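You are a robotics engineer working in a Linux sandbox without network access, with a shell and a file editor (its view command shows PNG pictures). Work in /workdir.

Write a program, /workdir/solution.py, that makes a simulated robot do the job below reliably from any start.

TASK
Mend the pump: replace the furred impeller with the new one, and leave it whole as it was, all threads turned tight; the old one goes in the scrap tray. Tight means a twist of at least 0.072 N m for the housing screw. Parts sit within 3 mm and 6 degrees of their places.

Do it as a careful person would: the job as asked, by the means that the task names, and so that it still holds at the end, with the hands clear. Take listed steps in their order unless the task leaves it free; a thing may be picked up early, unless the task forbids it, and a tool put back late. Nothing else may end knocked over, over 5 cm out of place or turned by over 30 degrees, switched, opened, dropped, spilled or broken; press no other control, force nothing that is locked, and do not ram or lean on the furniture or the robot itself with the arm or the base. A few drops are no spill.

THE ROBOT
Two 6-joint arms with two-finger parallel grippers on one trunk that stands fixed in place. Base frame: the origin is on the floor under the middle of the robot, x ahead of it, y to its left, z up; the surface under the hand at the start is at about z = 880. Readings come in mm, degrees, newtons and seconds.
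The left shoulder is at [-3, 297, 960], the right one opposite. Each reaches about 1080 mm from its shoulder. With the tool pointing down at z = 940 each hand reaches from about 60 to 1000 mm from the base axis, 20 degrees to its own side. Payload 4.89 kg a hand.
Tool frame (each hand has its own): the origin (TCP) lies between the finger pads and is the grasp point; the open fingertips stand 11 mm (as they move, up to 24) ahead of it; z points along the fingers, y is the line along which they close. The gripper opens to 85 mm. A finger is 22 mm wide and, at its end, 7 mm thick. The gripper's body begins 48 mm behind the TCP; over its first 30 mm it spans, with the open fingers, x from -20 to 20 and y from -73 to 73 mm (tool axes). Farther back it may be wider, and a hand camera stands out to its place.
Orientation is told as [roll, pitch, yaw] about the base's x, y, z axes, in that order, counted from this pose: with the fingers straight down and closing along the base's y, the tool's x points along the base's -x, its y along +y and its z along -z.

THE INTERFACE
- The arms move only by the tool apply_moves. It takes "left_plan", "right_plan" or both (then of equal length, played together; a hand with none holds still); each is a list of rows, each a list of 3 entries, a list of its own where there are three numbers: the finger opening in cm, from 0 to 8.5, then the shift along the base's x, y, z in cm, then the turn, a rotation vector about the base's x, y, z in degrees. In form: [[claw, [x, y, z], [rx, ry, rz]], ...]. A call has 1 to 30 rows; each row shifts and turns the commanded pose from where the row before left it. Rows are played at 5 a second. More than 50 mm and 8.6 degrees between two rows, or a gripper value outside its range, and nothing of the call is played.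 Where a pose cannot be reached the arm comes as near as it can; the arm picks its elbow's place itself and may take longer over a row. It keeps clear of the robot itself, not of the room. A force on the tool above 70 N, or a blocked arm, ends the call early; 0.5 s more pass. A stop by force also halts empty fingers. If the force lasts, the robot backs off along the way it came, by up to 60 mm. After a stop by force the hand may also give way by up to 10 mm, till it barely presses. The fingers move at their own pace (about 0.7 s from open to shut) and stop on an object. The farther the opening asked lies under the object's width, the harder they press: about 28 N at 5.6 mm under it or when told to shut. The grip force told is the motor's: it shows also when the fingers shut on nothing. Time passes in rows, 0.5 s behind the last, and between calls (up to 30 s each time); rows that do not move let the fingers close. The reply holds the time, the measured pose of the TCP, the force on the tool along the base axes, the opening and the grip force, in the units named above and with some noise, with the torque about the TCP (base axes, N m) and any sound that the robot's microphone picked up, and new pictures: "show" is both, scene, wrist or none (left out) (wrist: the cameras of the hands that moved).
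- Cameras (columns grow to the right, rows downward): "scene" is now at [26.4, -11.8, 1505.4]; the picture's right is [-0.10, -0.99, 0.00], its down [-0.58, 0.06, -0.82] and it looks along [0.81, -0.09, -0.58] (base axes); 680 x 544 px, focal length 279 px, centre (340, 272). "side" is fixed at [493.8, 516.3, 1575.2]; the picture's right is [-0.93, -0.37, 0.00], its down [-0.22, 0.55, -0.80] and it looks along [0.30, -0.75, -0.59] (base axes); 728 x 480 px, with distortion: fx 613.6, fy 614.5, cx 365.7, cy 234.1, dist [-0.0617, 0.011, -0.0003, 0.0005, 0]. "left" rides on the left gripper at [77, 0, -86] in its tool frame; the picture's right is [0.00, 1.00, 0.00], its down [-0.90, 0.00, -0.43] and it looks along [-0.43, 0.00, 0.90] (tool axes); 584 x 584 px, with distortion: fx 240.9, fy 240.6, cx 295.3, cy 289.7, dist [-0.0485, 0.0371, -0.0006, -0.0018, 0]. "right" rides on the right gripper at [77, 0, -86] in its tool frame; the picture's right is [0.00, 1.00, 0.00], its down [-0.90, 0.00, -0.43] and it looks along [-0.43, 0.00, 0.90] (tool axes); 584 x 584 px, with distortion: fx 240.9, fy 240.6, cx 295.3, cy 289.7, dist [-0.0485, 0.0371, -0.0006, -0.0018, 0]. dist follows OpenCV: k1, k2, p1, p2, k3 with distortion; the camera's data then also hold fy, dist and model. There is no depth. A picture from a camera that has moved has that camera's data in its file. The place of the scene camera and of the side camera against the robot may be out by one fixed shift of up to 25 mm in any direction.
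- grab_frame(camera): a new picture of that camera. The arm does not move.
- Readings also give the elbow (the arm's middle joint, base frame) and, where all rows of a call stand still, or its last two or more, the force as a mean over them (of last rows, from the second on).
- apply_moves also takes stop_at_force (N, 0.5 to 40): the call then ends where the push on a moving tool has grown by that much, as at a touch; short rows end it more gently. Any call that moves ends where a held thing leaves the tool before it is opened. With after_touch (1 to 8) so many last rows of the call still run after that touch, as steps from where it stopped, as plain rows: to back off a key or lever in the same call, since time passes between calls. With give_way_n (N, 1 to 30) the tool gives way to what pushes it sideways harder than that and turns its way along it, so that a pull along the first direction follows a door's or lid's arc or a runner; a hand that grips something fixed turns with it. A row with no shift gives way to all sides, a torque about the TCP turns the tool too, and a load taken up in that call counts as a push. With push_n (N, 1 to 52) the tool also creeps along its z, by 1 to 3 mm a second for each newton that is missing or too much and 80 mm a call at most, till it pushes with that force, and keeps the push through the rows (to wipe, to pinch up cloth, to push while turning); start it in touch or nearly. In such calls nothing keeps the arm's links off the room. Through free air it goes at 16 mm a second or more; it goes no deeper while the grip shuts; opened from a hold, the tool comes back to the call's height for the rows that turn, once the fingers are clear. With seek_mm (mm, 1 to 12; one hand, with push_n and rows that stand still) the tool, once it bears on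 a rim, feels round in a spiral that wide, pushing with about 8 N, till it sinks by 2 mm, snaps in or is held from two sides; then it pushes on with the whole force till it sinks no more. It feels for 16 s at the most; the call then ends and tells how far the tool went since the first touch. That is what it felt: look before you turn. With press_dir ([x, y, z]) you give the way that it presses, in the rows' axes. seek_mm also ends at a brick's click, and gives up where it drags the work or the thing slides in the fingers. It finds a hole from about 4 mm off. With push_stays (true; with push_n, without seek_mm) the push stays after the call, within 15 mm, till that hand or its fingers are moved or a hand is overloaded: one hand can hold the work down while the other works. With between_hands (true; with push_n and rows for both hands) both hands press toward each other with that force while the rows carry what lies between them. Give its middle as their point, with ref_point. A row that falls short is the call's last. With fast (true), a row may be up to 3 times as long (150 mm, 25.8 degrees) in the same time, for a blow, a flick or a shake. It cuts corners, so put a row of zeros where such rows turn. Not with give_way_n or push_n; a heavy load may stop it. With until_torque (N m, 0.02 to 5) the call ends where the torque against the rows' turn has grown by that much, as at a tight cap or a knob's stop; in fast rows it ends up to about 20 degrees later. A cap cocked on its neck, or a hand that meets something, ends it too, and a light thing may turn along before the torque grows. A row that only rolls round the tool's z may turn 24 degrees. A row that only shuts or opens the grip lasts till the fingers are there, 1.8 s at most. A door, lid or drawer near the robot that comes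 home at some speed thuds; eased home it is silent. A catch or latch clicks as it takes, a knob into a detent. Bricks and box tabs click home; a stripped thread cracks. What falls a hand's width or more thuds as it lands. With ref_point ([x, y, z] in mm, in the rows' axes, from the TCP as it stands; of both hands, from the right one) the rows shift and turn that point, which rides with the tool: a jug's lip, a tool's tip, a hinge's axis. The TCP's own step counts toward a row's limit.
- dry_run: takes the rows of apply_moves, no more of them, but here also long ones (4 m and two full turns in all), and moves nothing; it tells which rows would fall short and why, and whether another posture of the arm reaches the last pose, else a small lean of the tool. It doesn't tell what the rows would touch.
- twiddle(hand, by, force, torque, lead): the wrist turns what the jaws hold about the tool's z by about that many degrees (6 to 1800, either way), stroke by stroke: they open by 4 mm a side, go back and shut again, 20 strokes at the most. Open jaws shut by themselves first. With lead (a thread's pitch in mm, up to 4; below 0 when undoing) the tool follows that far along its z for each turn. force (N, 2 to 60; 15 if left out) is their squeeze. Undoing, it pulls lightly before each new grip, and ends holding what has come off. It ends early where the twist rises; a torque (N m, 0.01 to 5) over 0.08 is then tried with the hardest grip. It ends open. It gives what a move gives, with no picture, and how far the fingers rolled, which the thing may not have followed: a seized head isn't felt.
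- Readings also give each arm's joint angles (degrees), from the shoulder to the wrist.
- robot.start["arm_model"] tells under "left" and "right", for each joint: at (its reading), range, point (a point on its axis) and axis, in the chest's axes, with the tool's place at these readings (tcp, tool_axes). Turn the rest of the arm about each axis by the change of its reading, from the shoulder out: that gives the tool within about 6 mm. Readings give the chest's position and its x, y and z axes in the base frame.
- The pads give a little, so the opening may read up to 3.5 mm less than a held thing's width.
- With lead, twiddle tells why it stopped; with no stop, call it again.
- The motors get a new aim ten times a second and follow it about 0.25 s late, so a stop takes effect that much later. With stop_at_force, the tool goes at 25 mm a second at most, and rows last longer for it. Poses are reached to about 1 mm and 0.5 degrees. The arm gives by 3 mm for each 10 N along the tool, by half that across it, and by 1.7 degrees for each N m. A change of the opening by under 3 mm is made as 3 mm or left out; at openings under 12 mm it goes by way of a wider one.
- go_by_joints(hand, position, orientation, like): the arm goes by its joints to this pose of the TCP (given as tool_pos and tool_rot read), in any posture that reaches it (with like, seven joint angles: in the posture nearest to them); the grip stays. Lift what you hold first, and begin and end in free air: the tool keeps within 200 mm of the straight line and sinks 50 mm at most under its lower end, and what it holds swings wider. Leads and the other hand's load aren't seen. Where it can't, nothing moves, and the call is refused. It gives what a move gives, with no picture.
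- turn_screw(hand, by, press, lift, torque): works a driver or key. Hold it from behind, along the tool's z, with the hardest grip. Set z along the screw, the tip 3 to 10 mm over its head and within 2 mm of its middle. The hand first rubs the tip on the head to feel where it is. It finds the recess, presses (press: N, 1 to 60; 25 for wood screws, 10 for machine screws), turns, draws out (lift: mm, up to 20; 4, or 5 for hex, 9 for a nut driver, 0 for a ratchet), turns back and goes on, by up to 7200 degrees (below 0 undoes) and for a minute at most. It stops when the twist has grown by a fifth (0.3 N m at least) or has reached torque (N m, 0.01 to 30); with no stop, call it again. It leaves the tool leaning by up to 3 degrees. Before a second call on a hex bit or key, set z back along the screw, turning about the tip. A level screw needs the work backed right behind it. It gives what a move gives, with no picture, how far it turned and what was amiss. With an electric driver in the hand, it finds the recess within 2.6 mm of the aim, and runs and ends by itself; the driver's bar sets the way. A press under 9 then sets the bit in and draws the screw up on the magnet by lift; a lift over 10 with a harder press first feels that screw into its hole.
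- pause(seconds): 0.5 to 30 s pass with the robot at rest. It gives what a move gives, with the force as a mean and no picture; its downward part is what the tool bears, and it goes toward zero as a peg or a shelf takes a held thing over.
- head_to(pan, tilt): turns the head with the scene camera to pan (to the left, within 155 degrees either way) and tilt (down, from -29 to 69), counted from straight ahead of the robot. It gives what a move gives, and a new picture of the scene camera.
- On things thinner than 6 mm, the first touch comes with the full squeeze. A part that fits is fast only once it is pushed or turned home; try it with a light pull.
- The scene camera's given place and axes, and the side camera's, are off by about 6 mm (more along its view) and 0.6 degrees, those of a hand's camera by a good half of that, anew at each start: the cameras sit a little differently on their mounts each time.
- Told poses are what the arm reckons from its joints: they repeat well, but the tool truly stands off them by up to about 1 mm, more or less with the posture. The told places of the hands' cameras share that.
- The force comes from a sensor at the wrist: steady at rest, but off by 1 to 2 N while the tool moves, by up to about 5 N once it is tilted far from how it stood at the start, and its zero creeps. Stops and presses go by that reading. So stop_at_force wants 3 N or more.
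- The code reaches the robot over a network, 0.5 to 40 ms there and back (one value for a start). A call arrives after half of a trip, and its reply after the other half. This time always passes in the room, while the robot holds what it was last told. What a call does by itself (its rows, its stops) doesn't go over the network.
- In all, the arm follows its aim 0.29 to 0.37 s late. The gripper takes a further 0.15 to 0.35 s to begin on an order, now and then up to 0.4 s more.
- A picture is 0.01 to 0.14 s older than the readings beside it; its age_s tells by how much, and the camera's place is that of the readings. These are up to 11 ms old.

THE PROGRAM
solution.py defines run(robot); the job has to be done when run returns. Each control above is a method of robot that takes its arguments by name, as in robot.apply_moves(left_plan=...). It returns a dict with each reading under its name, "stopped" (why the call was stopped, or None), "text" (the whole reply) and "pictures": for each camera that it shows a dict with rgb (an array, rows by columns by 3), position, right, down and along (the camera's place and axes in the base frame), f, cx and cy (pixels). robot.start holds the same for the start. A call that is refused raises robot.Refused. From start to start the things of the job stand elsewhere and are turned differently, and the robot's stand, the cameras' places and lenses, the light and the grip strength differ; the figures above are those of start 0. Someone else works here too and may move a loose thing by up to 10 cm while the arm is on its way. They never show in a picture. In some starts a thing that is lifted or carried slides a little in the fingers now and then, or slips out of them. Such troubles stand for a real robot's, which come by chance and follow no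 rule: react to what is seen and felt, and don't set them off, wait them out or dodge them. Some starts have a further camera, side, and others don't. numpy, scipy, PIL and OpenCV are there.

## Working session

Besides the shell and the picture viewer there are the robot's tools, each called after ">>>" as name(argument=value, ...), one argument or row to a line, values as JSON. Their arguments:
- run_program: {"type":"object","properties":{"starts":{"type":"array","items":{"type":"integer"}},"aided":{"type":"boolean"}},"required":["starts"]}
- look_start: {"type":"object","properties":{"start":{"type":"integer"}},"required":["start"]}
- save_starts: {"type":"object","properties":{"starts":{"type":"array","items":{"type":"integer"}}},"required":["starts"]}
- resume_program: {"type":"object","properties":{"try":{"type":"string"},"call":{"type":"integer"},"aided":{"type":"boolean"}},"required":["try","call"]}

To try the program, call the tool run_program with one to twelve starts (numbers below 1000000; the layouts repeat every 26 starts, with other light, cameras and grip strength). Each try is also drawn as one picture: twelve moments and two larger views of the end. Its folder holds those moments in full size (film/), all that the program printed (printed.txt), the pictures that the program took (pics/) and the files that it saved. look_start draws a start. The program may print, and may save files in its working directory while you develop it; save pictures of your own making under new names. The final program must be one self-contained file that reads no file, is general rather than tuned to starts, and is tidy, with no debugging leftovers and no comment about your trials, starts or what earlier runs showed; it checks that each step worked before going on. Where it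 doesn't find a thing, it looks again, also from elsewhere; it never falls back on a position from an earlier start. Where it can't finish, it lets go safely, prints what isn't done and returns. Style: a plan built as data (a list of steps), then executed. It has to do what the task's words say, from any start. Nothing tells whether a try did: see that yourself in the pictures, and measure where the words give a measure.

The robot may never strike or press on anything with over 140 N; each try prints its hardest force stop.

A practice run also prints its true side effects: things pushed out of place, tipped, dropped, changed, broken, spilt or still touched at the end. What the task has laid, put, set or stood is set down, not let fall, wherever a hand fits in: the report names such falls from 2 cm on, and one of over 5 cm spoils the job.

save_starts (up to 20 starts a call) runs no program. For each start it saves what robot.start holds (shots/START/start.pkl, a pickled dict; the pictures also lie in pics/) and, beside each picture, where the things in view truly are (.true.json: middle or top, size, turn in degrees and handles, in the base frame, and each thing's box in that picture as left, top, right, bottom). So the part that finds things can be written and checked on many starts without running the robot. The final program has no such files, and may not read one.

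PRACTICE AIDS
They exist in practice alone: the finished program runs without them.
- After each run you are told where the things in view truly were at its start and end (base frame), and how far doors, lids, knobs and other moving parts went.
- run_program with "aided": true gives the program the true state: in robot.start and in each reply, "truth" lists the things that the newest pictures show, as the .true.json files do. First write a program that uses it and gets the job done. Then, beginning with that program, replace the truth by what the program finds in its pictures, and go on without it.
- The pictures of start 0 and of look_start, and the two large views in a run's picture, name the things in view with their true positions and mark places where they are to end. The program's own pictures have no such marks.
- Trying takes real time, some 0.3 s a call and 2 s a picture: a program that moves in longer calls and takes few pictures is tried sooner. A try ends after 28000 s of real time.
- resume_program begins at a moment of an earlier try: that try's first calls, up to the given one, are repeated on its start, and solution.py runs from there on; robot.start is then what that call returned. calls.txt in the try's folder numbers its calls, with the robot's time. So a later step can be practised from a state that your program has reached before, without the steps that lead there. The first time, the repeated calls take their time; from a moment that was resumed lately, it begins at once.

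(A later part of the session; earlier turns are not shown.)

```bash
cd /workdir && cat src/30_shapes.py src/40_motion.py
```

```text
# ---------------------------------------------------------------------------
# The things of the job. Each frame lies in the middle of the thing's underside
# (the board's: on its top, under the pump), with x away from the pump's outlet.
# ---------------------------------------------------------------------------

PIXEL_OFFSET = 0.5
TABLE_TOP = 880.0
BOARD_MIDDLE, BOARD_HALF, BOARD_THICK = vec(10, 0, 0), (85.0, 280.0), 10.0
PLATE_TOP = 66.0  # the motor's face, over the board
FLANGE_HALF, FLANGE_THICK = (50.0, 56.0), 5.0
BOWL_RADIUS, BOWL_TOP = 39.0, 58.7
INLET_RADIUS, INLET_BORE, INLET_TOP = 16.0, 11.8, 84.1
SCREWS = (vec(0, 48, 0), vec(0, -48, 0))
PINS = (vec(36, 44, 11.1), vec(36, -44, 11.1))
SHAFT_TOP = 21.5
TRAY_HALF, TRAY_FLOOR, TRAY_TOP = (60.0, 47.5), 4.0, 28.0

HOUSING = [(0, BOWL_RADIUS), (BOWL_TOP, BOWL_RADIUS), (BOWL_TOP + 0.1, INLET_RADIUS), (INLET_TOP, INLET_RADIUS)]
STRAINER = [(0, 30), (33, 30), (33.1, 8), (50, 8)]
IMPELLER = [(0, 25), (12, 25), (12.1, 8), (27, 8)]
TRAY = [(0, TRAY_HALF[1]), (TRAY_TOP, TRAY_HALF[1])]
PUMP = [(0, 75), (PLATE_TOP + 5, 75), (PLATE_TOP + BOWL_TOP, 42), (PLATE_TOP + INLET_TOP, 18)]

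# The driver's frame lies in its handle's end, with z toward the tip.
BUTT = [(0, 6), (1, 10), (3, 13.3), (6, 15.4), (16.3, 16.3)]
GRIP = [(16.3, 16.3), (54, 16.1), (66, 14.6), (77.5, 12.4)]
COLLAR = [(77.5, 12.4), (84, 12.1), (93, 13.2), (98, 12.4), (101, 9.4), (102, 5)]
SHAFT = [(102.1, 2.9), (189, 2.9)]
BIT = [(189, 2.8), (200, 2.7), (202.5, 2.0), (204.5, 0.8)]
DRIVER = BUTT + GRIP + COLLAR + SHAFT + BIT
TIP = vec(0, 0, 204.5)


def board_shape(eye):
    outline = rectangle(*BOARD_HALF, 0.0, WARM, gap=6.0)
    outline[:, :3] += BOARD_MIDDLE
    outline[faces_eye(outline, eye), 2] = -BOARD_THICK
    return unhidden(outline, eye, lambda points: within(PUMP, points))


def housing_shape(eye):
    flange = rectangle(*FLANGE_HALF, FLANGE_THICK, LIGHT)
    flange = flange[(flange[:, 0] > -49) | (np.abs(flange[:, 1]) > 18)]
    flange[faces_eye(flange, eye), 2] = 0.3
    samples = np.vstack([flange, circle(BOWL_TOP * Z, BOWL_RADIUS, count=72),
                         flanks(eye, [(FLANGE_THICK + 3, BOWL_RADIUS), (BOWL_TOP - 2, BOWL_RADIUS)], gap=5.0)])
    return np.vstack([unhidden(samples, eye, lambda points: within(HOUSING, points)),
                      circle(INLET_TOP * Z, INLET_BORE, -LIGHT)])


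def driver_shape(eye):
    samples = np.vstack([flanks(eye, BUTT, RED, 1.0), flanks(eye, GRIP, -LIGHT), flanks(eye, COLLAR, RED, 1.0),
                         flanks(eye, SHAFT, ANY, 4.0), flanks(eye, BIT, -LIGHT, 1.0),
                         arc(eye, *GRIP[0], Z, RED), arc(eye, *GRIP[-1], -Z, RED), arc(eye, *BIT[0], -Z, -LIGHT)])
    return unhidden(samples, eye, lambda points: within(DRIVER, points))


def bands_shape(eye):
    """The red edges of the handle, which show against any background."""
    return np.vstack([arc(eye, *GRIP[0], Z, RED), arc(eye, *GRIP[-1], -Z, RED), arc(eye, 97.5, 12.5, Z, RED),
                      flanks(eye, COLLAR[1:3], RED, 1.0)])


def handle_shape(eye):
    samples = driver_shape(eye)
    return samples[samples[:, 2] < SHAFT[0][0]]


def plate_shape(eye):
    outline = rectangle(*FLANGE_HALF, 0.0, BLUE)
    return np.vstack([outline[~faces_eye(outline, eye)]]
                     + [circle(screw, 2.8, -LIGHT, 12) for screw in SCREWS]
                     + [circle(pin, 2.3, LIGHT, 12) for pin in PINS])


def bare_plate_shape(eye):
    return np.vstack([plate_shape(eye), circle(SHAFT_TOP * Z, 3.1, LIGHT, 36)])


def strainer_shape(eye):
    rim = circle(31 * Z, 29.7, BLUE)
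    rim[faces_eye(rim, eye), 2] = 3.0
    samples = np.vstack([rim, circle(30.5 * Z, 26.4, -BLUE), spokes(8, 12, 25, 2.35, 32.6, BLUE),
                         flanks(eye, [(6, 29.7), (30, 29.7)], BLUE), flanks(eye, [(35, 8), (49, 8)], BLUE)])
    return unhidden(samples, eye, lambda points: within([(33, 8.5), (50, 8.5)], points))


def impeller_shape(eye, mix):
    samples = np.vstack([circle(3 * Z, 25.1, mix, 60), spokes(6, 11, 23.5, 1.3, 12, LIGHT)])
    return np.vstack([unhidden(samples, eye, lambda points: within([(0, 8.5), (27, 8.5)], points)),
                      circle(27 * Z, 8.1, LIGHT, 20), circle(27 * Z, 3.0, -LIGHT, 16)])


def tray_shape(eye):
    rim = rectangle(*TRAY_HALF, TRAY_TOP, RED, gap=4.0, corner=10.0)
    rim[faces_eye(rim, eye), 2] = 10.0
    return rim


def fingers_shape(eye):
    """The outline of the wide open fingers' pads, in the tool's frame."""
    rows = []
    for s in (-1, 1):
        rows += [line((8.5, s * 44.5, 11), (8.5, s * 48, 11), X, -LIGHT, 0.4),
                 line((5.5, s * 42.75, 11), (-5, s * 42.75, 11), -s * Y, -LIGHT, 1.0),
                 line((-10.3, s * 42.5, 4), (-10.3, s * 42.5, -23), -X, -LIGHT, 2.0),
                 line((9, s * 50.65, 9), (9, s * 50.65, 3), s * Y, -LIGHT, 1.0)]
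    return np.vstack(rows)


class Thing:
    """Something to look for, which looks the same when turned by its fold."""

    gap, spread = 4.0, vec(10, 10, 1, 0.2, 0.2, 10)
    slide, least_slide = vec(2, 1, 2, 0.3, 3, 2), 2.8  # how it may move in a grip, and what can be seen of that
    # Where to look for it in a grip, the likely places first (across, outward, swivel),
    # in how many pixels round them, and what share of its edges must show there.
    slips, reaches, seen_in_grip = [list(product([0], (0, 3, 6, 9), [0]))], (5, 4, 3, 2, 1.5), SEEN / 2
    lying, middle = np.eye(3), vec(0, 0, 15)

    def __init__(self, name, shape, profile, fold, juts=()):
        self.name, self.fold = name, fold
        self.shape = self.boldest = shape
        self.radius, self.height = max(radius for _, radius in profile), profile[-1][0]
        self.pose = None  # where it was last seen
        self.outline = np.vstack([circle(z * Z, radius) for z, radius in profile] + list(juts))[:, :3]

    def turns(self):
        return yaws(7.5, self.fold / 2)

    def fit(self, views, guess, spread):
        """Its pose near a guess, and the share of its edges that were found."""
        pose, share = fit_pose(views, self.shape, guess, spread)
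        log('      fit', self.name, pose.p, round(pose.yaw, 1), round(pose.tilt, 1), 'share', share, 'colour', float(self.has_its_colour(views[-1], pose)))  #D
        return pose, share * self.has_its_colour(views[-1], pose)

    def has_its_colour(self, view, pose):
        return True

    def shape_in_hand(self, view, pose):
        return view.past_grippers(self.shape, pose)

    def detect(self, view, place, span):
        """Its best fit in a picture, within the span round a place."""
        guesses = scan(view, self.shape, Pose(place, self.lying), self.turns(), span, self.gap)[:5]
        return max((self.fit([view], guess, self.spread) for guess in guesses), key=lambda found: found[1])

    def hull(self):
        """Points round it, in the base frame."""
        return self.pose(self.outline)

    def fall(self, pose):
        """Reckon where it is after it has slipped out of a hand at that pose."""
        self.pose = Pose((*(pose(self.middle) - self.lying @ self.middle)[:2], TABLE_TOP + 5), self.lying)


class Part(Thing):
    """A part of the pump, which is gripped from above by its stem."""

    def __init__(self, name, shape, profile, fold, depth, **more):
        super().__init__(name, shape, profile, fold, **more)
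        self.depth = depth  # how far it must rise to come free
        self.tips, self.width = profile[-2][0] + 2.5, 2 * profile[-1][1]  # of the fingers on its stem
        self.claw = self.width + 20


class Housing(Part):
    """Its two screws, once undone, stay loose in its flange and travel with it."""

    seen_in_grip = 0.85 * SEEN

    def __init__(self):
        super().__init__("housing", housing_shape, HOUSING, 360, 57,
                         juts=[rectangle(*FLANGE_HALF, 14.0), line((-68, 0, 35), (-39, 0, 35), Z)])


class SmallPart(Part):
    """A light round part, which may lie tilted over an edge."""

    gap, spread = 2.5, vec(10, 10, 1, 10, 10, 10)

    def turns(self):
        tilts = [np.eye(3)] + [turn(matrix @ X * 19) for matrix in yaws(45, 180)]
        return [tilt @ matrix for tilt in tilts for matrix in yaws(15, self.fold / 2)]


class Impeller(SmallPart):
    """The furred impeller is browner than the picture as a whole, the new one is not."""

    def __init__(self, name, mix, blueness):
        super().__init__(name, lambda eye: impeller_shape(eye, mix), IMPELLER, 60, 27)
        self.blueness = blueness

    def has_its_colour(self, view, pose):
        hub = view.colours_of(pose(circle(self.height * Z, 5.5, count=12)[:, :3])).mean(axis=0)
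        red, _, blue = hub / np.maximum(np.median(view.rgb[::4, ::4], axis=(0, 1)), 1)
        return self.blueness[0] <= blue / (red + blue) <= self.blueness[1]


class Tray(Thing):
    def __init__(self):
        super().__init__("scrap tray", tray_shape, TRAY, 180, juts=[rectangle(*TRAY_HALF, TRAY_TOP)])

    def has_its_colour(self, view, pose):
        red, green, _ = view.colours_of(pose(rectangle(*np.subtract(TRAY_HALF, 8), TRAY_TOP)[:, :3])).T
        return np.mean(green < 0.6 * red) > 0.6


class Driver(Thing):
    """The screwdriver. After a fall it may lean on something, or stand in a screw."""

    spread, lying, middle = vec(10, 5, 10, 0.3, 10, 0), turn(X * 93.2), vec(0, 0, 80)
    slide, least_slide = vec(2, 1, 0, 0.5, 2, 0), 0.8
    slips = [[(0, 0, 0)], list(product(range(-20, 21, 4), (0, 6, 12), range(-20, 21, 4)))]
    reaches = (8, 6, 4, 3, 2, 1.5)
    # By how much the tip points down, and how high the handle's end is over the table.
    attitudes = ((3, 22), (78, 283), (-17, 17), (86, 287), (68, 272), (25, 100), (0, 95), (-38, 17), (48, 170))

    def __init__(self):
        super().__init__("screwdriver", driver_shape, DRIVER, 360)
        self.boldest = handle_shape

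    def shape_in_hand(self, view, pose):
        return bands_shape

    def detect(self, view, place, span):
        best, spread = (None, 0.0), self.spread
        for pitch, height in self.attitudes:
            start = Pose((*place[:2], TABLE_TOP + height), turn(X * (90 + pitch)))
            step = 9 / max(0.2, math.cos(math.radians(pitch)))
            for guess in scan(view, handle_shape, start, yaws(step, 180), span, 5.5)[:3]:
                guess = fit_pose([view], handle_shape, guess, spread, (8, 6, 4, 3))[0]
                best = max(best, self.fit([view], guess, spread), key=lambda found: found[1])
            if best[1] > 0.58:
                break
            spread = vec(10, 10, 10, 10, 10, 0)
        return best

    def fall(self, pose):
        super().fall(pose)
        if pose.tilt > 160:
            self.pose = pose
# ---------------------------------------------------------------------------
# The arms
# ---------------------------------------------------------------------------

OPEN, SHUT = 85.0, 0.0
SWIFT, CARRY, SLOW = 45.0, 30.0, 8.0  # mm a row
STILL = (np.zeros(3), np.zeros(3))
LEAST_ELBOW = 13.0
LEAST_WIDTH = 11.0  # of anything that is held
PADS, FINGERTIPS = 12.0, 23.0  # ahead of the TCP, when nearly shut


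def pointing(direction, yaw):
    """Tool axes: turned by yaw while pointing down, then swung to the direction."""
    return swing(-Z, direction) @ turn(Z * yaw) @ DOWN


def leaning(yaw, lean):
    """Tool axes that point down and, by lean, toward yaw; the fingers close level."""
    return turn(Z * yaw) @ turn(-Y * lean) @ DOWN


def between_pads(held):
    """A held thing's pose in the tool's frame, with its axis brought midway between the pads."""
    axis, flat = held.R[:, 2], vec(1, 0, 1)
    return Pose(held.p * flat, swing(axis, axis * flat) @ held.R)


def slid(held, across, outward, swivel):
    """A held thing's pose in the tool's frame after it has slid between the pads."""
    return Pose(vec(across, 0, PADS + outward), turn(Y * swivel)) @ Pose(-Z * PADS) @ held


class Bumped(Trouble):
    """A hand has met something in what was taken for free air."""


class Slid(Trouble):
    """A held thing has moved too far in the fingers to work with."""


class Arm:
    """The arm's joints, to tell beforehand what it reaches."""

    def __init__(self, model, chest):
        self.at = np.array(model["at"], float)
        self.limits = np.array(model["range"], float).T
        self.points = chest(model["point"])
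        self.axes = np.array(model["axis"], float) @ chest.R.T
        self.tool = chest @ Pose(model["tcp"], np.array(model["tool_axes"], float).T)

    def solve(self, goal):
        """Joint angles for a pose of the tool, or None."""
        angles = self.at.copy()
        for _ in range(50):
            link, points, axes = Pose(), [], []
            for point, axis, change in zip(self.points, self.axes, angles - self.at):
                points.append(link(point))
                axes.append(link.R @ axis)
                link = link @ Pose().turned(turn(axis * change), point)
            tool = link @ self.tool
            miss = np.r_[goal.p - tool.p, 300 * np.radians(rotvec(goal.R @ tool.R.T))]
            if norm(miss) < 0.3:
                return angles
            slopes = np.vstack([np.cross(axes, tool.p - points).T, 300 * np.array(axes).T])
            step = np.degrees(slopes.T @ np.linalg.solve(slopes @ slopes.T + 100 * np.eye(6), miss))
            angles += step * min(1.0, 20 / np.abs(step).max())
            angles[6] = wrap(angles[6])
            angles[:6] = np.clip(angles, *self.limits)[:6]
        return None

    def reaches(self, *goals):
        solutions = map(self.solve, goals)
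        return all(angles is not None and angles[3] > LEAST_ELBOW for angles in solutions)

    def bearing(self, point):
        """The direction in which the arm reaches out to a point."""
        return heading(point - self.points[0])

    def drawn_in(self, pose):
        """The pose, shifted toward the shoulder as far as it takes to reach it."""
        inward = -turn(Z * self.bearing(pose.p)) @ X
        for distance in range(0, 400, 5):
            if self.reaches(pose.shifted(distance * inward)):
                return pose.shifted(distance * inward)
        raise Trouble("a place is out of the arm's reach")


def gripper(readings, name):
    """The pose and the opening of a gripper."""
    axes = Rotation.from_euler("xyz", readings[f"{name}_tool_rot"], degrees=True).as_matrix() @ DOWN
    return Pose(readings[f"{name}_tool_pos"], axes), float(readings[f"{name}_opening"])


class Hand:
    """One gripper: what it is told, what it reads and what its camera sees."""

    def __init__(self, robot, name, readings):
        self.robot, self.name, self.readings = robot, name, readings
        chest = Pose(readings["chest position"], np.array(readings["chest axes"], float).T)
        self.arm = Arm(readings["arm_model"][name], chest)
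        self.side = 1 if name == "left" else -1
        self.aim = self.pose
        self.claw = min(OPEN, self.opening)
        self.mount = np.zeros(6)  # how its camera sits off the told place
        self.load = self.held = None  # the thing that it holds, and that thing's pose in the tool's frame

    def read(self, what):
        return np.array(self.readings[f"{self.name}_{what}"], float)

    @property
    def pose(self):
        return gripper(self.readings, self.name)[0]

    @property
    def opening(self):
        return gripper(self.readings, self.name)[1]

    @property
    def force(self):
        return self.read("wrist_force")

    @property
    def twist(self):
        """The torque against a roll about the tool's z axis."""
        return float(-self.read("wrist_torque") @ self.pose.R[:, 2])

    @property
    def wrist(self):
        return float(self.read("joint angles")[6])

    def yaw_of(self, pose):
        """The pose's yaw, counted so that the wrist gets there without passing its end."""
        bearing = self.arm.bearing(pose.p)
        return bearing + wrap(heading(-(swing(pose.R[:, 2], -Z) @ pose.R)[:, 0]) - bearing)

    def steps_to(self, start, goal, pace):
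        """Rows (shift, turn) of a straight way."""
        yaws = self.yaw_of(start), self.yaw_of(goal)
        angle = math.hypot(angle_between(start.R[:, 2], goal.R[:, 2]), yaws[1] - yaws[0])
        count = max(1, math.ceil(norm(goal.p - start.p) / pace), math.ceil(angle / min(8.0, pace / 3)))
        while True:
            axes = [pointing(start.R[:, 2] * (1 - t) + goal.R[:, 2] * t, yaws[0] * (1 - t) + yaws[1] * t)
                    for t in np.linspace(0, 1, count + 1)]
            turns = [rotvec(b @ a.T) for a, b in zip(axes, axes[1:])]
            if max(map(norm, turns)) < 8.5:
                return [((goal.p - start.p) / count, by) for by in turns]
            count += 1

    def check_load(self, gone=False):
        if self.load and (gone or self.opening < LEAST_WIDTH):
            lost, self.load = self.load, None
            lost.fall(self.pose @ self.held)
            raise Trouble(f"the {lost.name} has slipped out of the {self.name} hand")

    def play(self, steps, **options):
        """Play rows, rounded to tenths so that no error adds up; gives why they were stopped, or None."""
        self.check_load()
        rows = np.diff(np.round(np.cumsum(steps, axis=0), 1), axis=0, prepend=0)
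        for first in range(0, len(rows), 30):
            plan = []
            for shift, by in rows[first:first + 30]:
                plan.append([self.claw / 10, (shift / 10).tolist(), by.tolist()])
                self.aim = Pose(self.aim.p + shift, turn(by) @ self.aim.R)
            extra = {key: value for key, value in options.items() if first + 30 >= len(rows) or key != "show"}
            self.readings.update(self.robot.apply_moves(**{f"{self.name}_plan": plan}, **extra))
            if self.readings["stopped"]:
                self.aim = self.pose
                log('   STOP', self.name, self.readings['t'], self.readings['stopped'][:150])  #D
            self.check_load("left the tool" in str(self.readings["stopped"]))
            if self.readings["stopped"]:
                return self.readings["stopped"]
        return None

    def way(self, goals, pace):
        starts = (self.aim,) + tuple(goals)
        return [step for start, goal in zip(starts, goals) for step in self.steps_to(start, goal, pace)]

    def move(self, *goals, pace=SWIFT, claw=None, rest=0, **options):
        """Go through the poses in free air."""
        self.claw = self.claw if claw is None else claw
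        stopped = self.play(self.way(goals, pace) + [STILL] * rest, **options)
        if stopped:
            raise Bumped(f"the {self.name} hand was stopped on its way: {stopped}")
        if norm(self.pose.p - self.aim.p) > 6:
            self.aim = self.pose
            raise Trouble(f"the {self.name} hand fell short of its goal")

    def settle(self, goal, pace=CARRY):
        """Go to a pose and take out what the arm is left off it."""
        self.move(goal, pace=pace, rest=2)
        for _ in range(2):
            if norm(self.pose.p - goal.p) < 0.4 and norm(rotvec(self.pose.R @ goal.R.T)) < 0.15:
                break
            self.aim = self.pose
            self.move(goal, rest=2)
        self.aim = self.pose

    def nudge(self, shift):
        """Take a short step and come to rest."""
        if self.play([(shift, np.zeros(3)), STILL, STILL]):
            raise Trouble(f"the {self.name} hand was stopped in a short step")

    def feel(self, shift, force=5.0, pace=4.0):
        """Move till the tool meets something; tells whether it did."""
        start = self.aim
        if not self.play(self.way([start.shifted(shift)], pace), stop_at_force=force):
            return False
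        self.aim = start.shifted(unit(shift) * ((self.pose.p - start.p) @ unit(shift)))
        return True

    def about(self, point, steps, **options):
        """Play rows that shift and turn a point that is fixed in the tool's frame."""
        goal = self.aim(point) + sum(shift for shift, _ in steps)
        stopped = self.play(steps, ref_point=[float(v) for v in self.aim.R @ point], **options)
        if not stopped:
            self.aim = self.aim.shifted(goal - self.aim(point))
        return stopped

    def take_up(self, thing, pose):
        self.load, self.held = thing, between_pads(self.pose.inverse() @ pose)

    def shut(self):
        self.claw = SHUT
        self.play([STILL])
        self.play([STILL])
        st(self, 'grip')  #D
        return self.opening

    def grip(self, width):
        """Shut the fingers on something about that wide."""
        if abs(self.shut() - width) > 4.0:
            raise Trouble(f"the {self.name} hand has not got hold")

    def release(self, claw):
        self.load, self.claw = None, claw
        self.play([STILL])
        if self.opening < claw - 6:
            self.play([STILL] * 3)

    def look(self, *goals, pace=SWIFT, claw=None):
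        """Go through the poses, come to rest and take a picture."""
        self.move(*goals, pace=pace, claw=claw, rest=2 if goals else 1, show="wrist")
        return self.view()

    def view(self):
        save(self)  #D
        return View(self.readings["pictures"][self.name], self.pose.p, self.mount,
                    [gripper(self.readings, name) for name in ("left", "right")])

    def sight_load(self, view, slip):
        """The load's pose in the tool's frame as the hand's own camera shows it, and how well that fits."""
        pads, guess = Pose(Z * PADS), slid(self.held, *slip)
        start = view.pose.inverse() @ self.pose

        def held(x):
            return pads.nudged(x) @ pads.inverse() @ guess

        shape = self.load.shape_in_hand(view, self.pose @ guess)
        x, (share,) = fit([(view, shape, lambda x: start @ held(x))], self.load.slide, self.load.reaches)
        return between_pads(held(x)), share - 0.01 * slip[1]

    def follow_load(self, view):
        """Take note if a picture shows that the load has slid in the fingers."""
        load = self.load
        for slips in load.slips:
            seen, share = max((self.sight_load(view, slip) for slip in slips), key=lambda found: found[1])
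            jump = np.linalg.norm(seen(load.outline) - self.held(load.outline), axis=1).max()
            log('      in hand', load.name, 'jump', jump, seen(Z * load.height) - self.held(Z * load.height), seen.p - self.held.p, (self.held.inverse() @ seen).yaw, 'pad', seen(Z * 61)[0], share)  #D
            if share > load.seen_in_grip:
                self.held = seen if jump > load.least_slide else self.held
                return
        raise Slid(f"the {load.name} has moved in the fingers")


def backed(pose, distance):
    return pose.shifted(-distance * pose.R[:, 2])


def sighting(target, distance, axes, pixel_down=-0.15):
    """The tool's pose from which its camera sees the target a little over the picture's middle."""
    way = axes @ CAMERA.R @ unit(vec(0, pixel_down, 1))
    return Pose(target - distance * way - axes @ CAMERA.p, axes)
```

```bash
cd /workdir && cat src/50_bench.py
```

```text
# ---------------------------------------------------------------------------
# The bench: where things are, and ways between them
# ---------------------------------------------------------------------------

HEADROOM = 14.0
MARGINS = (8.0, 4.0, 0.0)  # round the hand: the widest that can be had is kept
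FENCE = 150.0  # the hands keep before this line behind the pump, unless a thing has fallen there
# Looks for a thing: how far round its last place to search, from how far, at what yaw, and how far aside.
SEARCHES = ((110, 230, 45, 0), (110, 230, -45, 0), (260, 400, 0, 0), (110, 230, 0, 0), (260, 400, 50, 0),
            (260, 400, -50, 0), (260, 400, 0, 250), (260, 400, 0, -250))


def fits_in(tool, width, claw, obstacles, margin):
    """Whether a hand at that pose keeps clear of the obstacles as it shuts from claw to width."""
    points = tool.inverse()(obstacles)
    near_camera = np.linalg.norm(points - CAMERA.p, axis=-1) < 26 + margin
    return not (in_gripper(points, claw, margin) | in_gripper(points, width, margin) | near_camera).any()


class Bench:
    """The main hand does the work; the helper passes the screwdriver and holds it meanwhile."""

    def __init__(self, robot):
        self.robot = robot
        self.readings = dict(robot.start)
        self.left, self.right = (Hand(robot, name, self.readings) for name in ("left", "right"))
        self.main, self.helper = self.right, self.left
        self.board = self.pump = None
        self.overview = []  # pictures of the whole board
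        self.headroom = HEADROOM
        self.housing = Housing()
        self.strainer = SmallPart("strainer", strainer_shape, STRAINER, 45, 27)
        self.old = Impeller("furred impeller", ANY, (0.0, 0.495))
        self.new = Impeller("new impeller", LIGHT, (0.485, 0.72))
        self.tray = Tray()
        self.driver = Driver()

    def other(self, hand):
        return self.left if hand is self.right else self.right

    def standing(self):
        things = (self.housing, self.strainer, self.old, self.new, self.tray, self.driver)
        return [thing for thing in things if thing.pose and thing not in (self.left.load, self.right.load)]

    def obstacles(self, but):
        """Points on the motor, on the things that stand about, and on the fence."""
        motor = [rectangle(*FLANGE_HALF, z, gap=6.0)[:, :3] for z in (0, -15, -30, -45)] + [np.array(PINS)]
        behind = max(FENCE, self.board.inverse()(but.hull())[:, 0].max() + 40)
        fence = [line((behind + z / 4, -300, z), (behind + z / 4, 300, z), X, gap=15.0)[:, :3] for z in range(0, 200, 20)]
        points = [self.pump(np.vstack(motor)), self.board(np.vstack(fence))]
        points += [thing.hull() for thing in self.standing()
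                   if thing is not but and (but is self.driver or norm((thing.pose.p - self.pump.p)[:2]) > 10)]
        return np.vstack(points)

    def clear_height(self, hand):
        """The height of the TCP at which the hand passes over everything, even with a part hanging by its top."""
        tops = [thing.hull()[:, 2].max() for thing in self.standing()]
        top = max(tops + [self.board.p[2] + PLATE_TOP + SHAFT_TOP])
        return top + self.headroom + FINGERTIPS + (hand.load.height if isinstance(hand.load, Part) else 0)

    def way_over(self, hand, goal):
        """Poses that lead the hand up, across and down to a goal."""
        height = self.clear_height(hand)
        return [hand.arm.drawn_in(pose.shifted(Z * (height - pose.p[2])))
                for pose in (hand.aim, goal) if pose.p[2] < height - 1] + [goal]

    def park(self, hand):
        place = Pose((610, 370 * hand.side, 1170), DOWN)
        if norm(hand.aim.p - place.p) > 3:
            hand.move(*self.way_over(hand, place) if self.board else [place], pace=CARRY if hand.load else SWIFT)

    def look_at(self, hand, target, distance, yaw):
        """A picture from above; yaw counts from the direction in which the arm reaches out."""
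        lean = 30 if target[2] > self.pump.p[2] + INLET_TOP else 0
        pose = sighting(target, distance, leaning(hand.arm.bearing(target) + yaw, lean))
        pose.p[2] = max(pose.p[2], self.clear_height(hand))
        return hand.look(*self.way_over(hand, hand.arm.drawn_in(pose)), claw=None if hand.load else OPEN)

    def find_board(self):
        """Find the board roughly with the head's camera, and choose the main hand."""
        self.park(self.left)
        self.park(self.right)
        for pan, tilt in ((0, 40), (30, 40), (-30, 40), (0, 55), (0, 28)):
            view = View(self.robot.head_to(pan=pan, tilt=tilt)["pictures"]["scene"])
            ahead = view.pose.R[:, 2]
            middle = view.pose.p + ahead * (TABLE_TOP + BOARD_THICK - view.pose.p[2]) / ahead[2]
            guess = scan(view, board_shape, Pose(middle), yaws(4, 44), 400, 10.0)[0]
            board, share = fit_pose([view], board_shape, guess, vec(20, 20, 20, 1, 1, 5))
            log('board', board.p, board.yaw, share)  #D
            if share > 0.6:
                self.board = upright((*board.p[:2], middle[2]), board.yaw)
                self.housing.pose = self.pump = self.board.shifted(Z * PLATE_TOP)
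                self.main, self.helper = (self.right, self.left) if board.p[1] < 5 else (self.left, self.right)
                return
        raise Trouble("the pump's board is not in sight")

    def calibrate(self, hand):
        """Find how the hand's camera sits, from its own fingers, the board and the housing."""
        self.park(self.other(hand))
        hand.mount = np.zeros(6)
        views = [self.look_at(hand, self.board(Z * 60), 340, 0)]
        guess = scan(views[0], board_shape, self.board, yaws(1.5, 7), 80, 4.0)[0]
        views += [self.look_at(hand, guess(Z * 60), 260, yaw * hand.side) for yaw in (-60, 60)]
        terms = []
        for view in views:
            def board_seen(x, view=view):
                return view.told.nudged(x[:6]).inverse() @ guess.nudged(x[6:12])
            terms += [(view, board_shape, board_seen),
                      (view, housing_shape, lambda x, seen=board_seen: seen(x) @ Pose(Z * PLATE_TOP).nudged(x[12:])),
                      (view, fingers_shape, lambda x: CAMERA.nudged(x[:6]).inverse())]
        x, shares = fit(terms, [4, 4, 4, 0.4, 0.4, 0.4, 10, 10, 10, 0.1, 0.1, 5, 2, 2, 0, 0, 0, 2],
                        (16, 12, 9, 7, 5, 4, 3, 2, 1.5, 1.5))
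        log('calib', hand.name, guess.p - self.board.p, x, np.array(shares))  #D
        board = guess.nudged(x[6:12])
        self.board = upright(board.p, board.yaw)
        if np.reshape(shares, (3, 3)).mean(axis=0).min() < SEEN:
            raise Trouble(f"the {hand.name} camera does not see the pump on its board")
        hand.mount = x[:6]
        self.housing.pose = self.pump = self.board @ Pose(Z * PLATE_TOP).nudged(x[12:])
        self.overview = views
        for view in views:
            view.pose = view.told.nudged(hand.mount)

    def note_places(self):
        """Find the loose things in the pictures of the whole board; a closer look follows before each is used."""
        self.strainer.pose = self.old.pose = self.pump
        for thing, side in ((self.new, -1), (self.driver, -1), (self.tray, 1)):
            place = self.board(vec(-10, 150 * side, 0))
            pose, share = max((thing.detect(view, place, 130) for view in self.overview), key=lambda found: found[1])
            thing.pose = pose if share >= SEEN else Pose(place, thing.lying)
            log('noted', thing.name, pose.p - self.board.p, pose.yaw, share)  #D

    def locate(self, thing, hand):
        """Find a thing, first where it was and then farther afield; gives a picture with it near the middle."""
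        for span, distance, yaw, aside in SEARCHES:
            for _ in range(2):
                place, target = thing.pose.p, thing.pose(thing.middle)
                if span > 200:
                    place = target = self.board(vec(-50, target[1] - self.board.p[1] + aside, -BOARD_THICK / 2))
                view = self.look_at(hand, target, distance, yaw * -hand.side)
                pose, share = thing.fit([view], thing.pose, thing.spread)
                if share < 0.65:
                    pose, share = thing.detect(view, place, span)
                if share < SEEN and isinstance(thing, Part):
                    pose, share = thing.detect(view, self.pump.p, 50)
                if share < SEEN:
                    break
                thing.pose = pose
                if distance < 300 and norm(pose(thing.middle) - target) < 30:
                    return view
                span, distance = SEARCHES[0][:2]
        raise Trouble(f"the {thing.name} is not to be found")

    def confirm(self, thing, views):
        """Fix a thing's pose from pictures taken from different sides."""
        spread = np.where(thing.spread > 0, 6.0, 0)
        pose, share = thing.fit(views, thing.pose, spread)
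        if share < 0.8 * SEEN:
            pose, _ = fit_pose(views, thing.boldest, thing.pose, 3 * spread, (24, 18, 14, 10, 8, 6, 4, 3))
            pose, share = thing.fit(views, pose, spread)
        if share < 0.8 * SEEN:
            raise Trouble(f"the {thing.name} is no longer where it was seen")
        floors = self.board.p[2] + vec(-BOARD_THICK, 0, PLATE_TOP)
        floor = floors[np.argmin(np.abs(floors - pose.p[2]))]
        if pose.tilt < 3 and abs(floor - pose.p[2]) < 2:
            pose, _ = thing.fit(views, upright((*pose.p[:2], floor), pose.yaw), LEVEL)
        thing.pose = pose

    def free_place(self, part):
        """A bare spot for a part on the table before the board."""
        hand, front = self.main, BOARD_MIDDLE[0] - BOARD_HALF[0]
        half = np.array(FLANGE_HALF if part is self.housing else (part.radius + 8,) * 2) + 5
        wanted = vec(front - half[0] - 10, 0 if part is self.housing else 130, -BOARD_THICK)
        grid = np.stack(np.broadcast_arrays(np.arange(front - 200, front, 2.0)[:, None],
                                            np.arange(-270, 270, 2.0)[None, :], -BOARD_THICK), -1)
        target = self.board(wanted)
        for yaw in (0, 30, -30):
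            view = self.look_at(hand, target, 380, self.board.yaw - hand.arm.bearing(target) + yaw)
            pixels = view.pixels(self.board(grid))
            picture = np.log(np.maximum(view.colours(pixels), 0) + 20)
            rough = cv2.morphologyEx(picture, cv2.MORPH_GRADIENT, np.ones((3, 3))).max(axis=2) > 0.16
            off = picture - np.median(picture[-40:].reshape(-1, 3), axis=0)
            bare = ~rough & (np.abs(off.mean(axis=2)) < 0.6) & (np.ptp(off, axis=2) < 0.2) & view.inside(pixels)
            room = cv2.erode(bare.astype(np.uint8), np.ones(np.ceil(half).astype(int)), borderValue=0) > 0
            cv2.imwrite(f'free{_n[0]}.png', np.vstack([view.colours(pixels)[..., ::-1], np.dstack([bare * 255, room * 255, rough * 255])]))  #D
            spots = grid[room]
            if len(spots):
                spot = spots[np.argmin(np.linalg.norm(spots - wanted, axis=1))]
                log('place', part.name, spot)  #D
                return upright(self.board(spot), self.pump.yaw)
        raise Trouble(f"there is no free place for the {part.name}")
```

```bash
cd /workdir && cat src/60_screws.py
```

```text
# ---------------------------------------------------------------------------
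# The screwdriver and the screws
# ---------------------------------------------------------------------------

# Where along the driver it is gripped. From behind, the handle's end rests on the gripper's palm.
ON_COLLAR, ON_GRIP, FROM_BEHIND = 86.0, 42.0, 49.3
WIDTHS = {ON_COLLAR: 27.0, ON_GRIP: 31.5, FROM_BEHIND: 29.0}
ROUND_HANDLE = 46.0  # the opening that passes round the handle
LEFT_ROLL = -60.0  # of the left hand's grip against the right one's, when the driver passes between them
OVER_SCREW, FREE_SCREW, TIGHT_SCREW = 21.0, 12.0, 6.8  # heights of the tip over the motor's face
ROUND_BOWL = ((0, 72, 0), (50, 62, 8), (74, 20, 12))  # the tip's way from one side to the back: x, y, lean
STROKE, PRESS, LIFT = 280.0, 3.3, 6.3
THREAD_STROKES, MOST_STROKES = 9, 24  # a stroke takes a screw three quarters round
TIGHT = 0.14  # N m


def driver_grip(driver, along, like, depth=6.0):
    """The tool's pose on the driver, near the axes like: from behind, or across it with the camera toward the tip."""
    if along == FROM_BEHIND:
        return Pose(driver(Z * along), swing(like[:, 2], driver.R[:, 2]) @ like)
    return backed(Pose(driver(Z * along), swing(like[:, 0], driver.R[:, 2]) @ like), depth)


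def across(direction, like):
    """Tool axes with x along the direction, and z as near to like as that leaves it."""
    y = unit(np.cross(like, direction))
    return np.array([direction, y, np.cross(direction, y)]).T


class Screwing(Bench):
    def __init__(self, robot):
        super().__init__(robot)
        self.along = None  # where the driver is gripped now
        self.grip_in_doubt = False
        self.driver_home = None
        self.screw = self.recess = None  # the screw in work, and the height of the recess in its head
        self.strokes_to_go = dict.fromkeys((1, -1), THREAD_STROKES)  # till the screw on each side is out

    @property
    def holder(self):
        return next((hand for hand in (self.left, self.right) if hand.load is self.driver), None)

    def nearer_hand(self, point):
        return self.right if point[1] < 60 else self.left

    def grip_for_pick(self, hand):
        """Where along it and at what pose the hand can grip the loose driver; None if it cannot."""
        driver, along = self.driver.pose, ON_GRIP if hand is self.main else ON_COLLAR
        obstacles, axis = self.obstacles(self.driver), driver.R[:, 2]
        best = across(axis, -Z if axis[2] > -0.7 else turn(Z * hand.arm.bearing(driver.p)) @ X)
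        for margin, roll in product(MARGINS, sorted(range(-60, 61, 15), key=abs)):
            tool = driver_grip(driver, along, turn(axis * roll) @ best, 12.5)
            if tool.R[2, 2] < 0.15 and fits_in(tool, WIDTHS[along], ROUND_HANDLE, obstacles, margin) \
                    and hand.arm.reaches(tool, tool.shifted(Z * 20), backed(tool, 30)):
                return along, tool
        return None

    def pick_driver(self):
        hand = self.nearer_hand(self.driver.pose(self.driver.middle))
        self.park(self.other(hand))
        far = self.locate(self.driver, hand)
        if not self.grip_for_pick(hand):
            self.park(hand)
            hand = self.other(hand)
        if not self.grip_for_pick(hand):
            raise Trouble("no hand can get at the screwdriver")
        along, tool = self.grip_for_pick(hand)
        near = hand.look(*self.way_over(hand, hand.arm.drawn_in(backed(tool, 80))), claw=ROUND_HANDLE)
        self.confirm(self.driver, [far, near])
        tr(self.readings, 'screwdriver')  #D
        self.driver_home = self.driver_home or self.driver.pose
        tool = driver_grip(self.driver.pose, along, tool.R, 12.5)
        hand.settle(backed(tool, 40))
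        if hand.feel(tool.p - hand.aim.p, 8) and norm(hand.pose.p - tool.p) > 6:
            raise Trouble("the fingers met something on their way to the screwdriver")
        hand.grip(WIDTHS[along])
        hand.take_up(self.driver, self.driver.pose)
        self.along = along
        hand.move(hand.aim.shifted(Z * 20), pace=SLOW)
        rise = self.pump.p[2] + INLET_TOP + 40 - min(hand.aim(hand.held(end))[2] for end in (0 * TIP, TIP))
        hand.move(hand.arm.drawn_in(hand.aim.shifted(Z * rise)), pace=CARRY)

    def carry_driver(self, goal):
        """Take the held driver to a pose of the hand, over the pump if that is in the way."""
        hand = self.holder
        poses, over = (hand.aim, goal), []
        sides = [(pose.p - self.pump.p)[1] for pose in poses]
        if max(sides) > -55 and min(sides) < 55:
            for pose in poses:
                rise = self.pump.p[2] + INLET_TOP + 40 - min(pose(hand.held(end))[2] for end in (0 * TIP, TIP))
                over += [hand.arm.drawn_in(pose.shifted(Z * rise))] if rise > 2 else []
        hand.move(*over, goal, pace=CARRY)

    def measure_driver(self):
        """See how the driver sits in the hand: held across, with both hands' cameras."""
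        hand = self.holder
        if self.along == FROM_BEHIND:
            return hand.follow_load(hand.look())
        views = [hand.look(), self.other(hand).look()]
        best, most = None, 0.6 * SEEN
        for slip in sorted(product(range(-16, 17, 8), [0], range(-25, 26, 5)), key=norm):
            pose, share = fit_pose(views, driver_shape, hand.pose @ slid(hand.held, *slip), vec(4, 4, 4, 3, 3, 0),
                                   self.driver.reaches)
            if share > most + 0.05:
                best, most = pose, share
            if most > SEEN - norm(slip) / 150:
                break
        if not best:
            raise Trouble("the screwdriver is not to be made out in the hand")
        before = hand.held  #D
        hand.held = hand.pose.inverse() @ best
        log('held', hand.name, hand.held.p, hand.held(TIP), 'moved', hand.held(TIP) - before(TIP), most)  #D

    def show_driver(self, along):
        """Hold the driver out to the other hand, low over the board; gives that hand's pose to grip it there."""
        giver, taker, side = self.holder, self.other(self.holder), self.helper.side
        if FROM_BEHIND in (along, self.along):
            axes = {self.helper: pointing(unit(vec(0, -side, -1)), -90 * side),
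                    self.main: pointing(unit(vec(0, side, -1)), 0)}
            place = self.pump.p + vec(-20, 135 * side, 78)
        else:
            axes = {hand: turn(X * -60 * hand.side) @ DOWN for hand in (giver, taker)}
            place = self.pump.p + vec(-20, 135 * side, 130)
        if self.along == FROM_BEHIND:
            self.round_bowl(side)
        giving = Pose(place - axes[giver] @ giver.held(Z * ON_COLLAR), axes[giver])
        if angle_between(giver.aim.R[:, 2], giving.R[:, 2]) > 10 or norm(giver.aim.p - giving.p) > 30:
            self.park(taker)
        self.carry_driver(giving)
        waiting = backed(driver_grip(giving @ giver.held, along, axes[taker]), 105 if along == FROM_BEHIND else 75)
        if along == FROM_BEHIND:
            waiting = waiting.turned(turn(waiting.R[:, 1] * -30), place)
        taker.move(backed(waiting, 75), waiting, claw=54, rest=1)
        self.measure_driver()
        return driver_grip(giver.pose @ giver.held, along, axes[taker])

    def grip_flats(self, hand, closing):
        """Set the palm on the handle's end and grip its two flats; where the opening is too wide, try other rolls.
        Unrolled, the fingers would close along the heading closing in the driver's frame."""
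        giver = self.holder
        if not hand.feel(hand.aim.R[:, 2] * 11, 3.5, 2.0):
            raise Trouble("the palm has not met the screwdriver")
        start, driver = hand.aim, giver.pose @ giver.held
        for miss in (0, 30, -30, 60, -60, 90):
            if miss:
                hand.release(54)
                roll = wrap(90 + miss - closing, 180) - wrap(90 - closing, 180)
                hand.move(start.turned(turn(driver.R[:, 2] * roll), driver.p), rest=1)
            if abs(hand.shut() - WIDTHS[FROM_BEHIND]) < 2.2:
                giver.held = giver.held.nudged(vec(0, 0, 0, 0, 0, miss))
                return
        raise Trouble(f"the {hand.name} hand has not got hold")

    def hand_over(self, along, roll=0.0):
        """The other hand takes the driver. A hand behind it rolls, so that it grips the handle's two flats
        and so that the driver comes back to the board the same way up."""
        giver, taker = self.holder, self.other(self.holder)
        goal = self.show_driver(along)
        driver = giver.pose @ giver.held
        closing = heading(driver.R.T @ goal.R[:, 1])
        if along == FROM_BEHIND:
            goal = backed(goal.turned(turn(driver.R[:, 2] * wrap(90 - closing, 180)), driver.p), 5)
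        elif self.along == FROM_BEHIND:
            giver.move(giver.aim.turned(turn(driver.R[:, 2] * wrap(closing - roll, 180)), driver.p), rest=1)
        log('closing', closing)  #D
        taker.settle(backed(goal, 60))
        if taker.feel(goal.p - taker.aim.p, 8, SLOW):
            raise Trouble("the hand met something on its way to the screwdriver")
        if along == FROM_BEHIND:
            self.grip_flats(taker, closing)
        else:
            taker.grip(WIDTHS[along])
        driver, retreat = giver.pose @ giver.held, 105 if self.along == FROM_BEHIND else 75
        giver.release(54)
        taker.take_up(self.driver, driver)
        log('taken', taker.held.p, taker.held(TIP))  #D
        if along == FROM_BEHIND:
            taker.held.p[2] = -FROM_BEHIND
        self.along, self.grip_in_doubt = along, False
        giver.move(backed(giver.aim, retreat), pace=15)
        giver.move(backed(giver.aim, 70))

    def ready_driver(self):
        """Get the driver into the main hand, from behind."""
        if not self.holder:
            self.pick_driver()
        if self.holder is self.main and (self.along != FROM_BEHIND or self.grip_in_doubt):
            self.hand_over(ON_COLLAR)
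        if self.holder is self.helper:
            self.hand_over(FROM_BEHIND)
        self.park(self.helper)

    def driver_is_home(self):
        return not self.holder and all(norm((self.driver.pose(end) - self.driver_home(end))[:2]) < 25
                                       for end in (0 * TIP, TIP))

    def stow_driver(self):
        """Free the main hand: the driver waits in the left hand, low over the table, or goes back to its place."""
        if self.holder and self.along == FROM_BEHIND:
            self.hand_over(ON_COLLAR)
        if self.holder is self.helper is self.left:
            self.carry_driver(Pose(self.board(vec(-10, 500, 90)), pointing(-Z, -90)))
        else:
            self.return_driver()
            self.park(self.helper)

    def return_driver(self):
        if self.driver_is_home():
            return
        if not self.holder:
            self.pick_driver()
        if self.along == FROM_BEHIND:
            self.hand_over(ON_COLLAR, LEFT_ROLL if self.helper is self.left else 0.0)
        if self.holder is self.left:
            self.hand_over(ON_GRIP if self.along == ON_COLLAR else ON_COLLAR)
        hand, home = self.right, self.driver_home
        self.park(self.left)
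        roll = heading(home.R.T @ -Z) - heading(hand.held.R[2])
        down = home.nudged(vec(0, 0, 0, 0, 0, roll)) @ hand.held.inverse()
        log('roll', roll)  #D
        self.carry_driver(hand.arm.drawn_in(down.shifted(vec(0, -20, 90))))
        hand.move(down.shifted(Z * 20), pace=15)
        if not hand.feel(-Z * 32, 4, 2.5):
            raise Trouble("the screwdriver has not met the board")
        self.driver.pose = home
        hand.release(ROUND_HANDLE)
        hand.move(backed(hand.aim, 45), pace=SLOW)
        self.locate(self.driver, hand)
        if not self.driver_is_home():
            raise Trouble("the screwdriver has not stayed in its place")

    def driver_at(self, point, least_lean=0.0):
        """The main hand's pose that has the tip at a point of the pump's frame, as upright as the arm reaches."""
        hand, tip = self.main, self.pump(point)
        for lean in np.arange(least_lean, least_lean + 14, 0.25):
            axes = pointing(leaning(hand.arm.bearing(tip), lean)[:, 2], 0)
            pose = Pose(tip - axes @ hand.held(TIP), axes)
            if hand.arm.reaches(pose):
                return pose
        raise Trouble("the screw is out of reach")

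    def round_bowl(self, side):
        """Bring the driver to that side of the pump, going round the back, away from the table's edge."""
        if self.tip()[1] * side < 0:
            way = [(x, -y * side, lean) for x, y, lean in ROUND_BOWL]
            way += [(x, y * side, lean) for x, y, lean in ROUND_BOWL[::-1]]
            self.main.move(*(self.driver_at(vec(x, y, OVER_SCREW + 10), lean) for x, y, lean in way), pace=20)

    def tip(self):
        """The driver's tip in the pump's frame."""
        return self.pump.inverse()(self.main.pose(self.main.held(TIP)))

    def at_tip(self, steps, **options):
        return self.main.about(self.main.held(TIP), steps, **options)

    def tip_to(self, height):
        """Rows that take the aim for the tip to that height."""
        rise = self.pump.p[2] + height - self.main.aim(self.main.held(TIP))[2]
        return [(Z * rise / 2, np.zeros(3))] * 2 + [STILL]

    def rolls(self, angle, most=23.5):
        """Rows that roll the driver. Round a tip that is off the tool's axis they must be shorter."""
        most = min(most, math.degrees(1.8 / max(1.0, norm(self.main.held(TIP)[:2]))))
        count = math.ceil(abs(angle) / max(most, 8.0))
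        return [(np.zeros(3), self.main.aim.R[:, 2] * angle / max(1, count))] * count

    def centre_tip(self, rows):
        """Play the rows, see how the driver sits and where the pump has shifted, and centre the tip over the screw."""
        hand = self.main
        self.at_tip(rows + [STILL] * 2, show="wrist")
        view = hand.view()
        hand.follow_load(view)
        pump, share = fit_pose([view], housing_shape, self.pump, vec(1, 1, 0, 0, 0, 0.5))
        log('      pump', pump.p - self.pump.p, pump.yaw, share, 'tip', self.main.held(TIP))  #D
        if share > SEEN:
            self.housing.pose = self.pump = pump
        if abs(hand.held(Z * (FROM_BEHIND + PADS))[0]) > 6.5:
            raise Slid("the screwdriver has slid too far in the grip")
        for _ in range(3):
            miss = self.pump.R @ (self.screw - self.tip()) * FLAT
            if norm(miss) < 0.6:
                break
            self.at_tip([(miss, np.zeros(3))] + [STILL] * 2)

    def press_tip(self):
        """Press the tip into the screw, feeling for it first if its height is not known."""
        if not self.recess:
            if not self.main.feel(-Z * (self.tip()[2] - 3), 3.5, pace=2.0) or self.tip()[2] < FLANGE_THICK + 1:
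                raise Trouble("the screwdriver's tip has not met the screw")
            log('contact', self.tip())  #D
            self.recess = self.tip()[2] - 1.2
        self.at_tip(self.tip_to(self.recess - PRESS))

    def straighten(self):
        """Turn a driver that has slid askew back between the pads, by moving the hand while the screw holds the tip."""
        hand = self.main
        self.press_tip()
        off = hand.held(TIP)[0]
        slack = hand.aim.R[:, 0] * math.copysign(2.0, off)
        hand.play([((hand.aim.R[:, 0] * off + slack) / 3, np.zeros(3))] * 3 + [STILL, (-slack, np.zeros(3))])
        st(hand, 'straightened')  #D
        hand.held = slid(hand.held, 0, 0, -math.degrees(off / (hand.held(TIP)[2] - PADS)))

    def wind_back(self, way):
        """Lift the tip, roll back to where a stroke begins, and stand the driver straight over the screw."""
        hand = self.main
        lift = self.tip_to(self.recess + LIFT) if self.recess else self.tip_to(OVER_SCREW)
        self.centre_tip(lift + self.rolls(hand.side * hand.wrist - way * STROKE / 2))
        for _ in range(3):
            if abs(hand.held(TIP)[0]) < 3.5:
                return
            self.straighten()
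            self.centre_tip(self.tip_to(self.recess + LIFT))
        raise Trouble("the screwdriver does not sit straight in the hand")

    def stroke(self, rows, **options):
        """Press the tip into the screw and roll; tells whether a torque has ended the stroke.
        The recess's height is forgotten if the tip is not in it."""
        hand = self.main
        zero = hand.force[2]
        self.press_tip()
        stopped = self.at_tip(rows, **options)
        log('  stroke', self.readings['t'], self.tip() - self.screw, hand.force, hand.twist, hand.opening)  #D
        off = self.tip() - self.screw
        seated = norm(off[:2]) < 3 and off[2] > FLANGE_THICK and (stopped or hand.force[2] - zero > 2.5)
        self.recess = self.tip()[2] if seated else None
        return bool(stopped)

    @contextmanager
    def at_screw(self, side):
        """Bring the driver over the screw on that side, and lift it off afterwards."""
        hand = self.main
        self.ready_driver()
        self.screw, self.recess = SCREWS[0] * side, None
        self.round_bowl(side)
        beside = vec(0, ROUND_BOWL[0][1] * side, OVER_SCREW + 10)
        try:
            hand.move(self.driver_at(beside), self.driver_at(self.screw + Z * OVER_SCREW), pace=20)
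            self.centre_tip([])
            yield
        finally:
            if hand.load:
                clear = [(self.pump.R @ vec(-5, 6 * side, 0), np.zeros(3))] * 2
                self.at_tip(self.tip_to(OVER_SCREW) + clear + self.rolls(hand.yaw_of(hand.aim)) + [STILL])
                hand.aim = hand.pose
                hand.move(self.driver_at(beside), pace=20)
            tr(self.robot.grab_frame(camera='scene'), 'housing screw')  #D

    def undo(self, side):
        """Turn a screw out of its thread; it stays standing in the housing's flange."""
        with self.at_screw(side):
            for _ in range(MOST_STROKES):
                self.wind_back(-1)
                if not self.stroke(self.rolls(-STROKE), until_torque=0.3) and self.recess:
                    self.strokes_to_go[side] -= 1
                    if self.strokes_to_go[side] <= 0 and self.recess > FREE_SCREW - 1.5:
                        return
            raise Trouble("the screw does not come up")

    def is_tight(self, zero):
        """Turn on in small steps and feel whether the screw resists enough."""
        self.press_tip()
        for _ in range(10):
            self.at_tip(self.rolls(4) + [STILL] * 3)
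            log('   twist', self.main.twist - zero, self.tip(), self.main.force, self.main.opening)  #D
            if self.main.twist - zero > TIGHT:
                return True
        return False

    def tighten(self, side):
        with self.at_screw(side):
            for _ in range(MOST_STROKES):
                self.wind_back(1)
                zero = self.main.twist
                far = self.recess and self.recess > TIGHT_SCREW + 1.5
                stopped = self.stroke(self.rolls(STROKE, 23.5 if far else 10), until_torque=0.07)
                if stopped and self.recess and self.is_tight(zero):
                    if self.tip()[2] > TIGHT_SCREW + 2:
                        raise Trouble("the screw jams before it is home")
                    return
            raise Trouble("the screw does not come tight")
```

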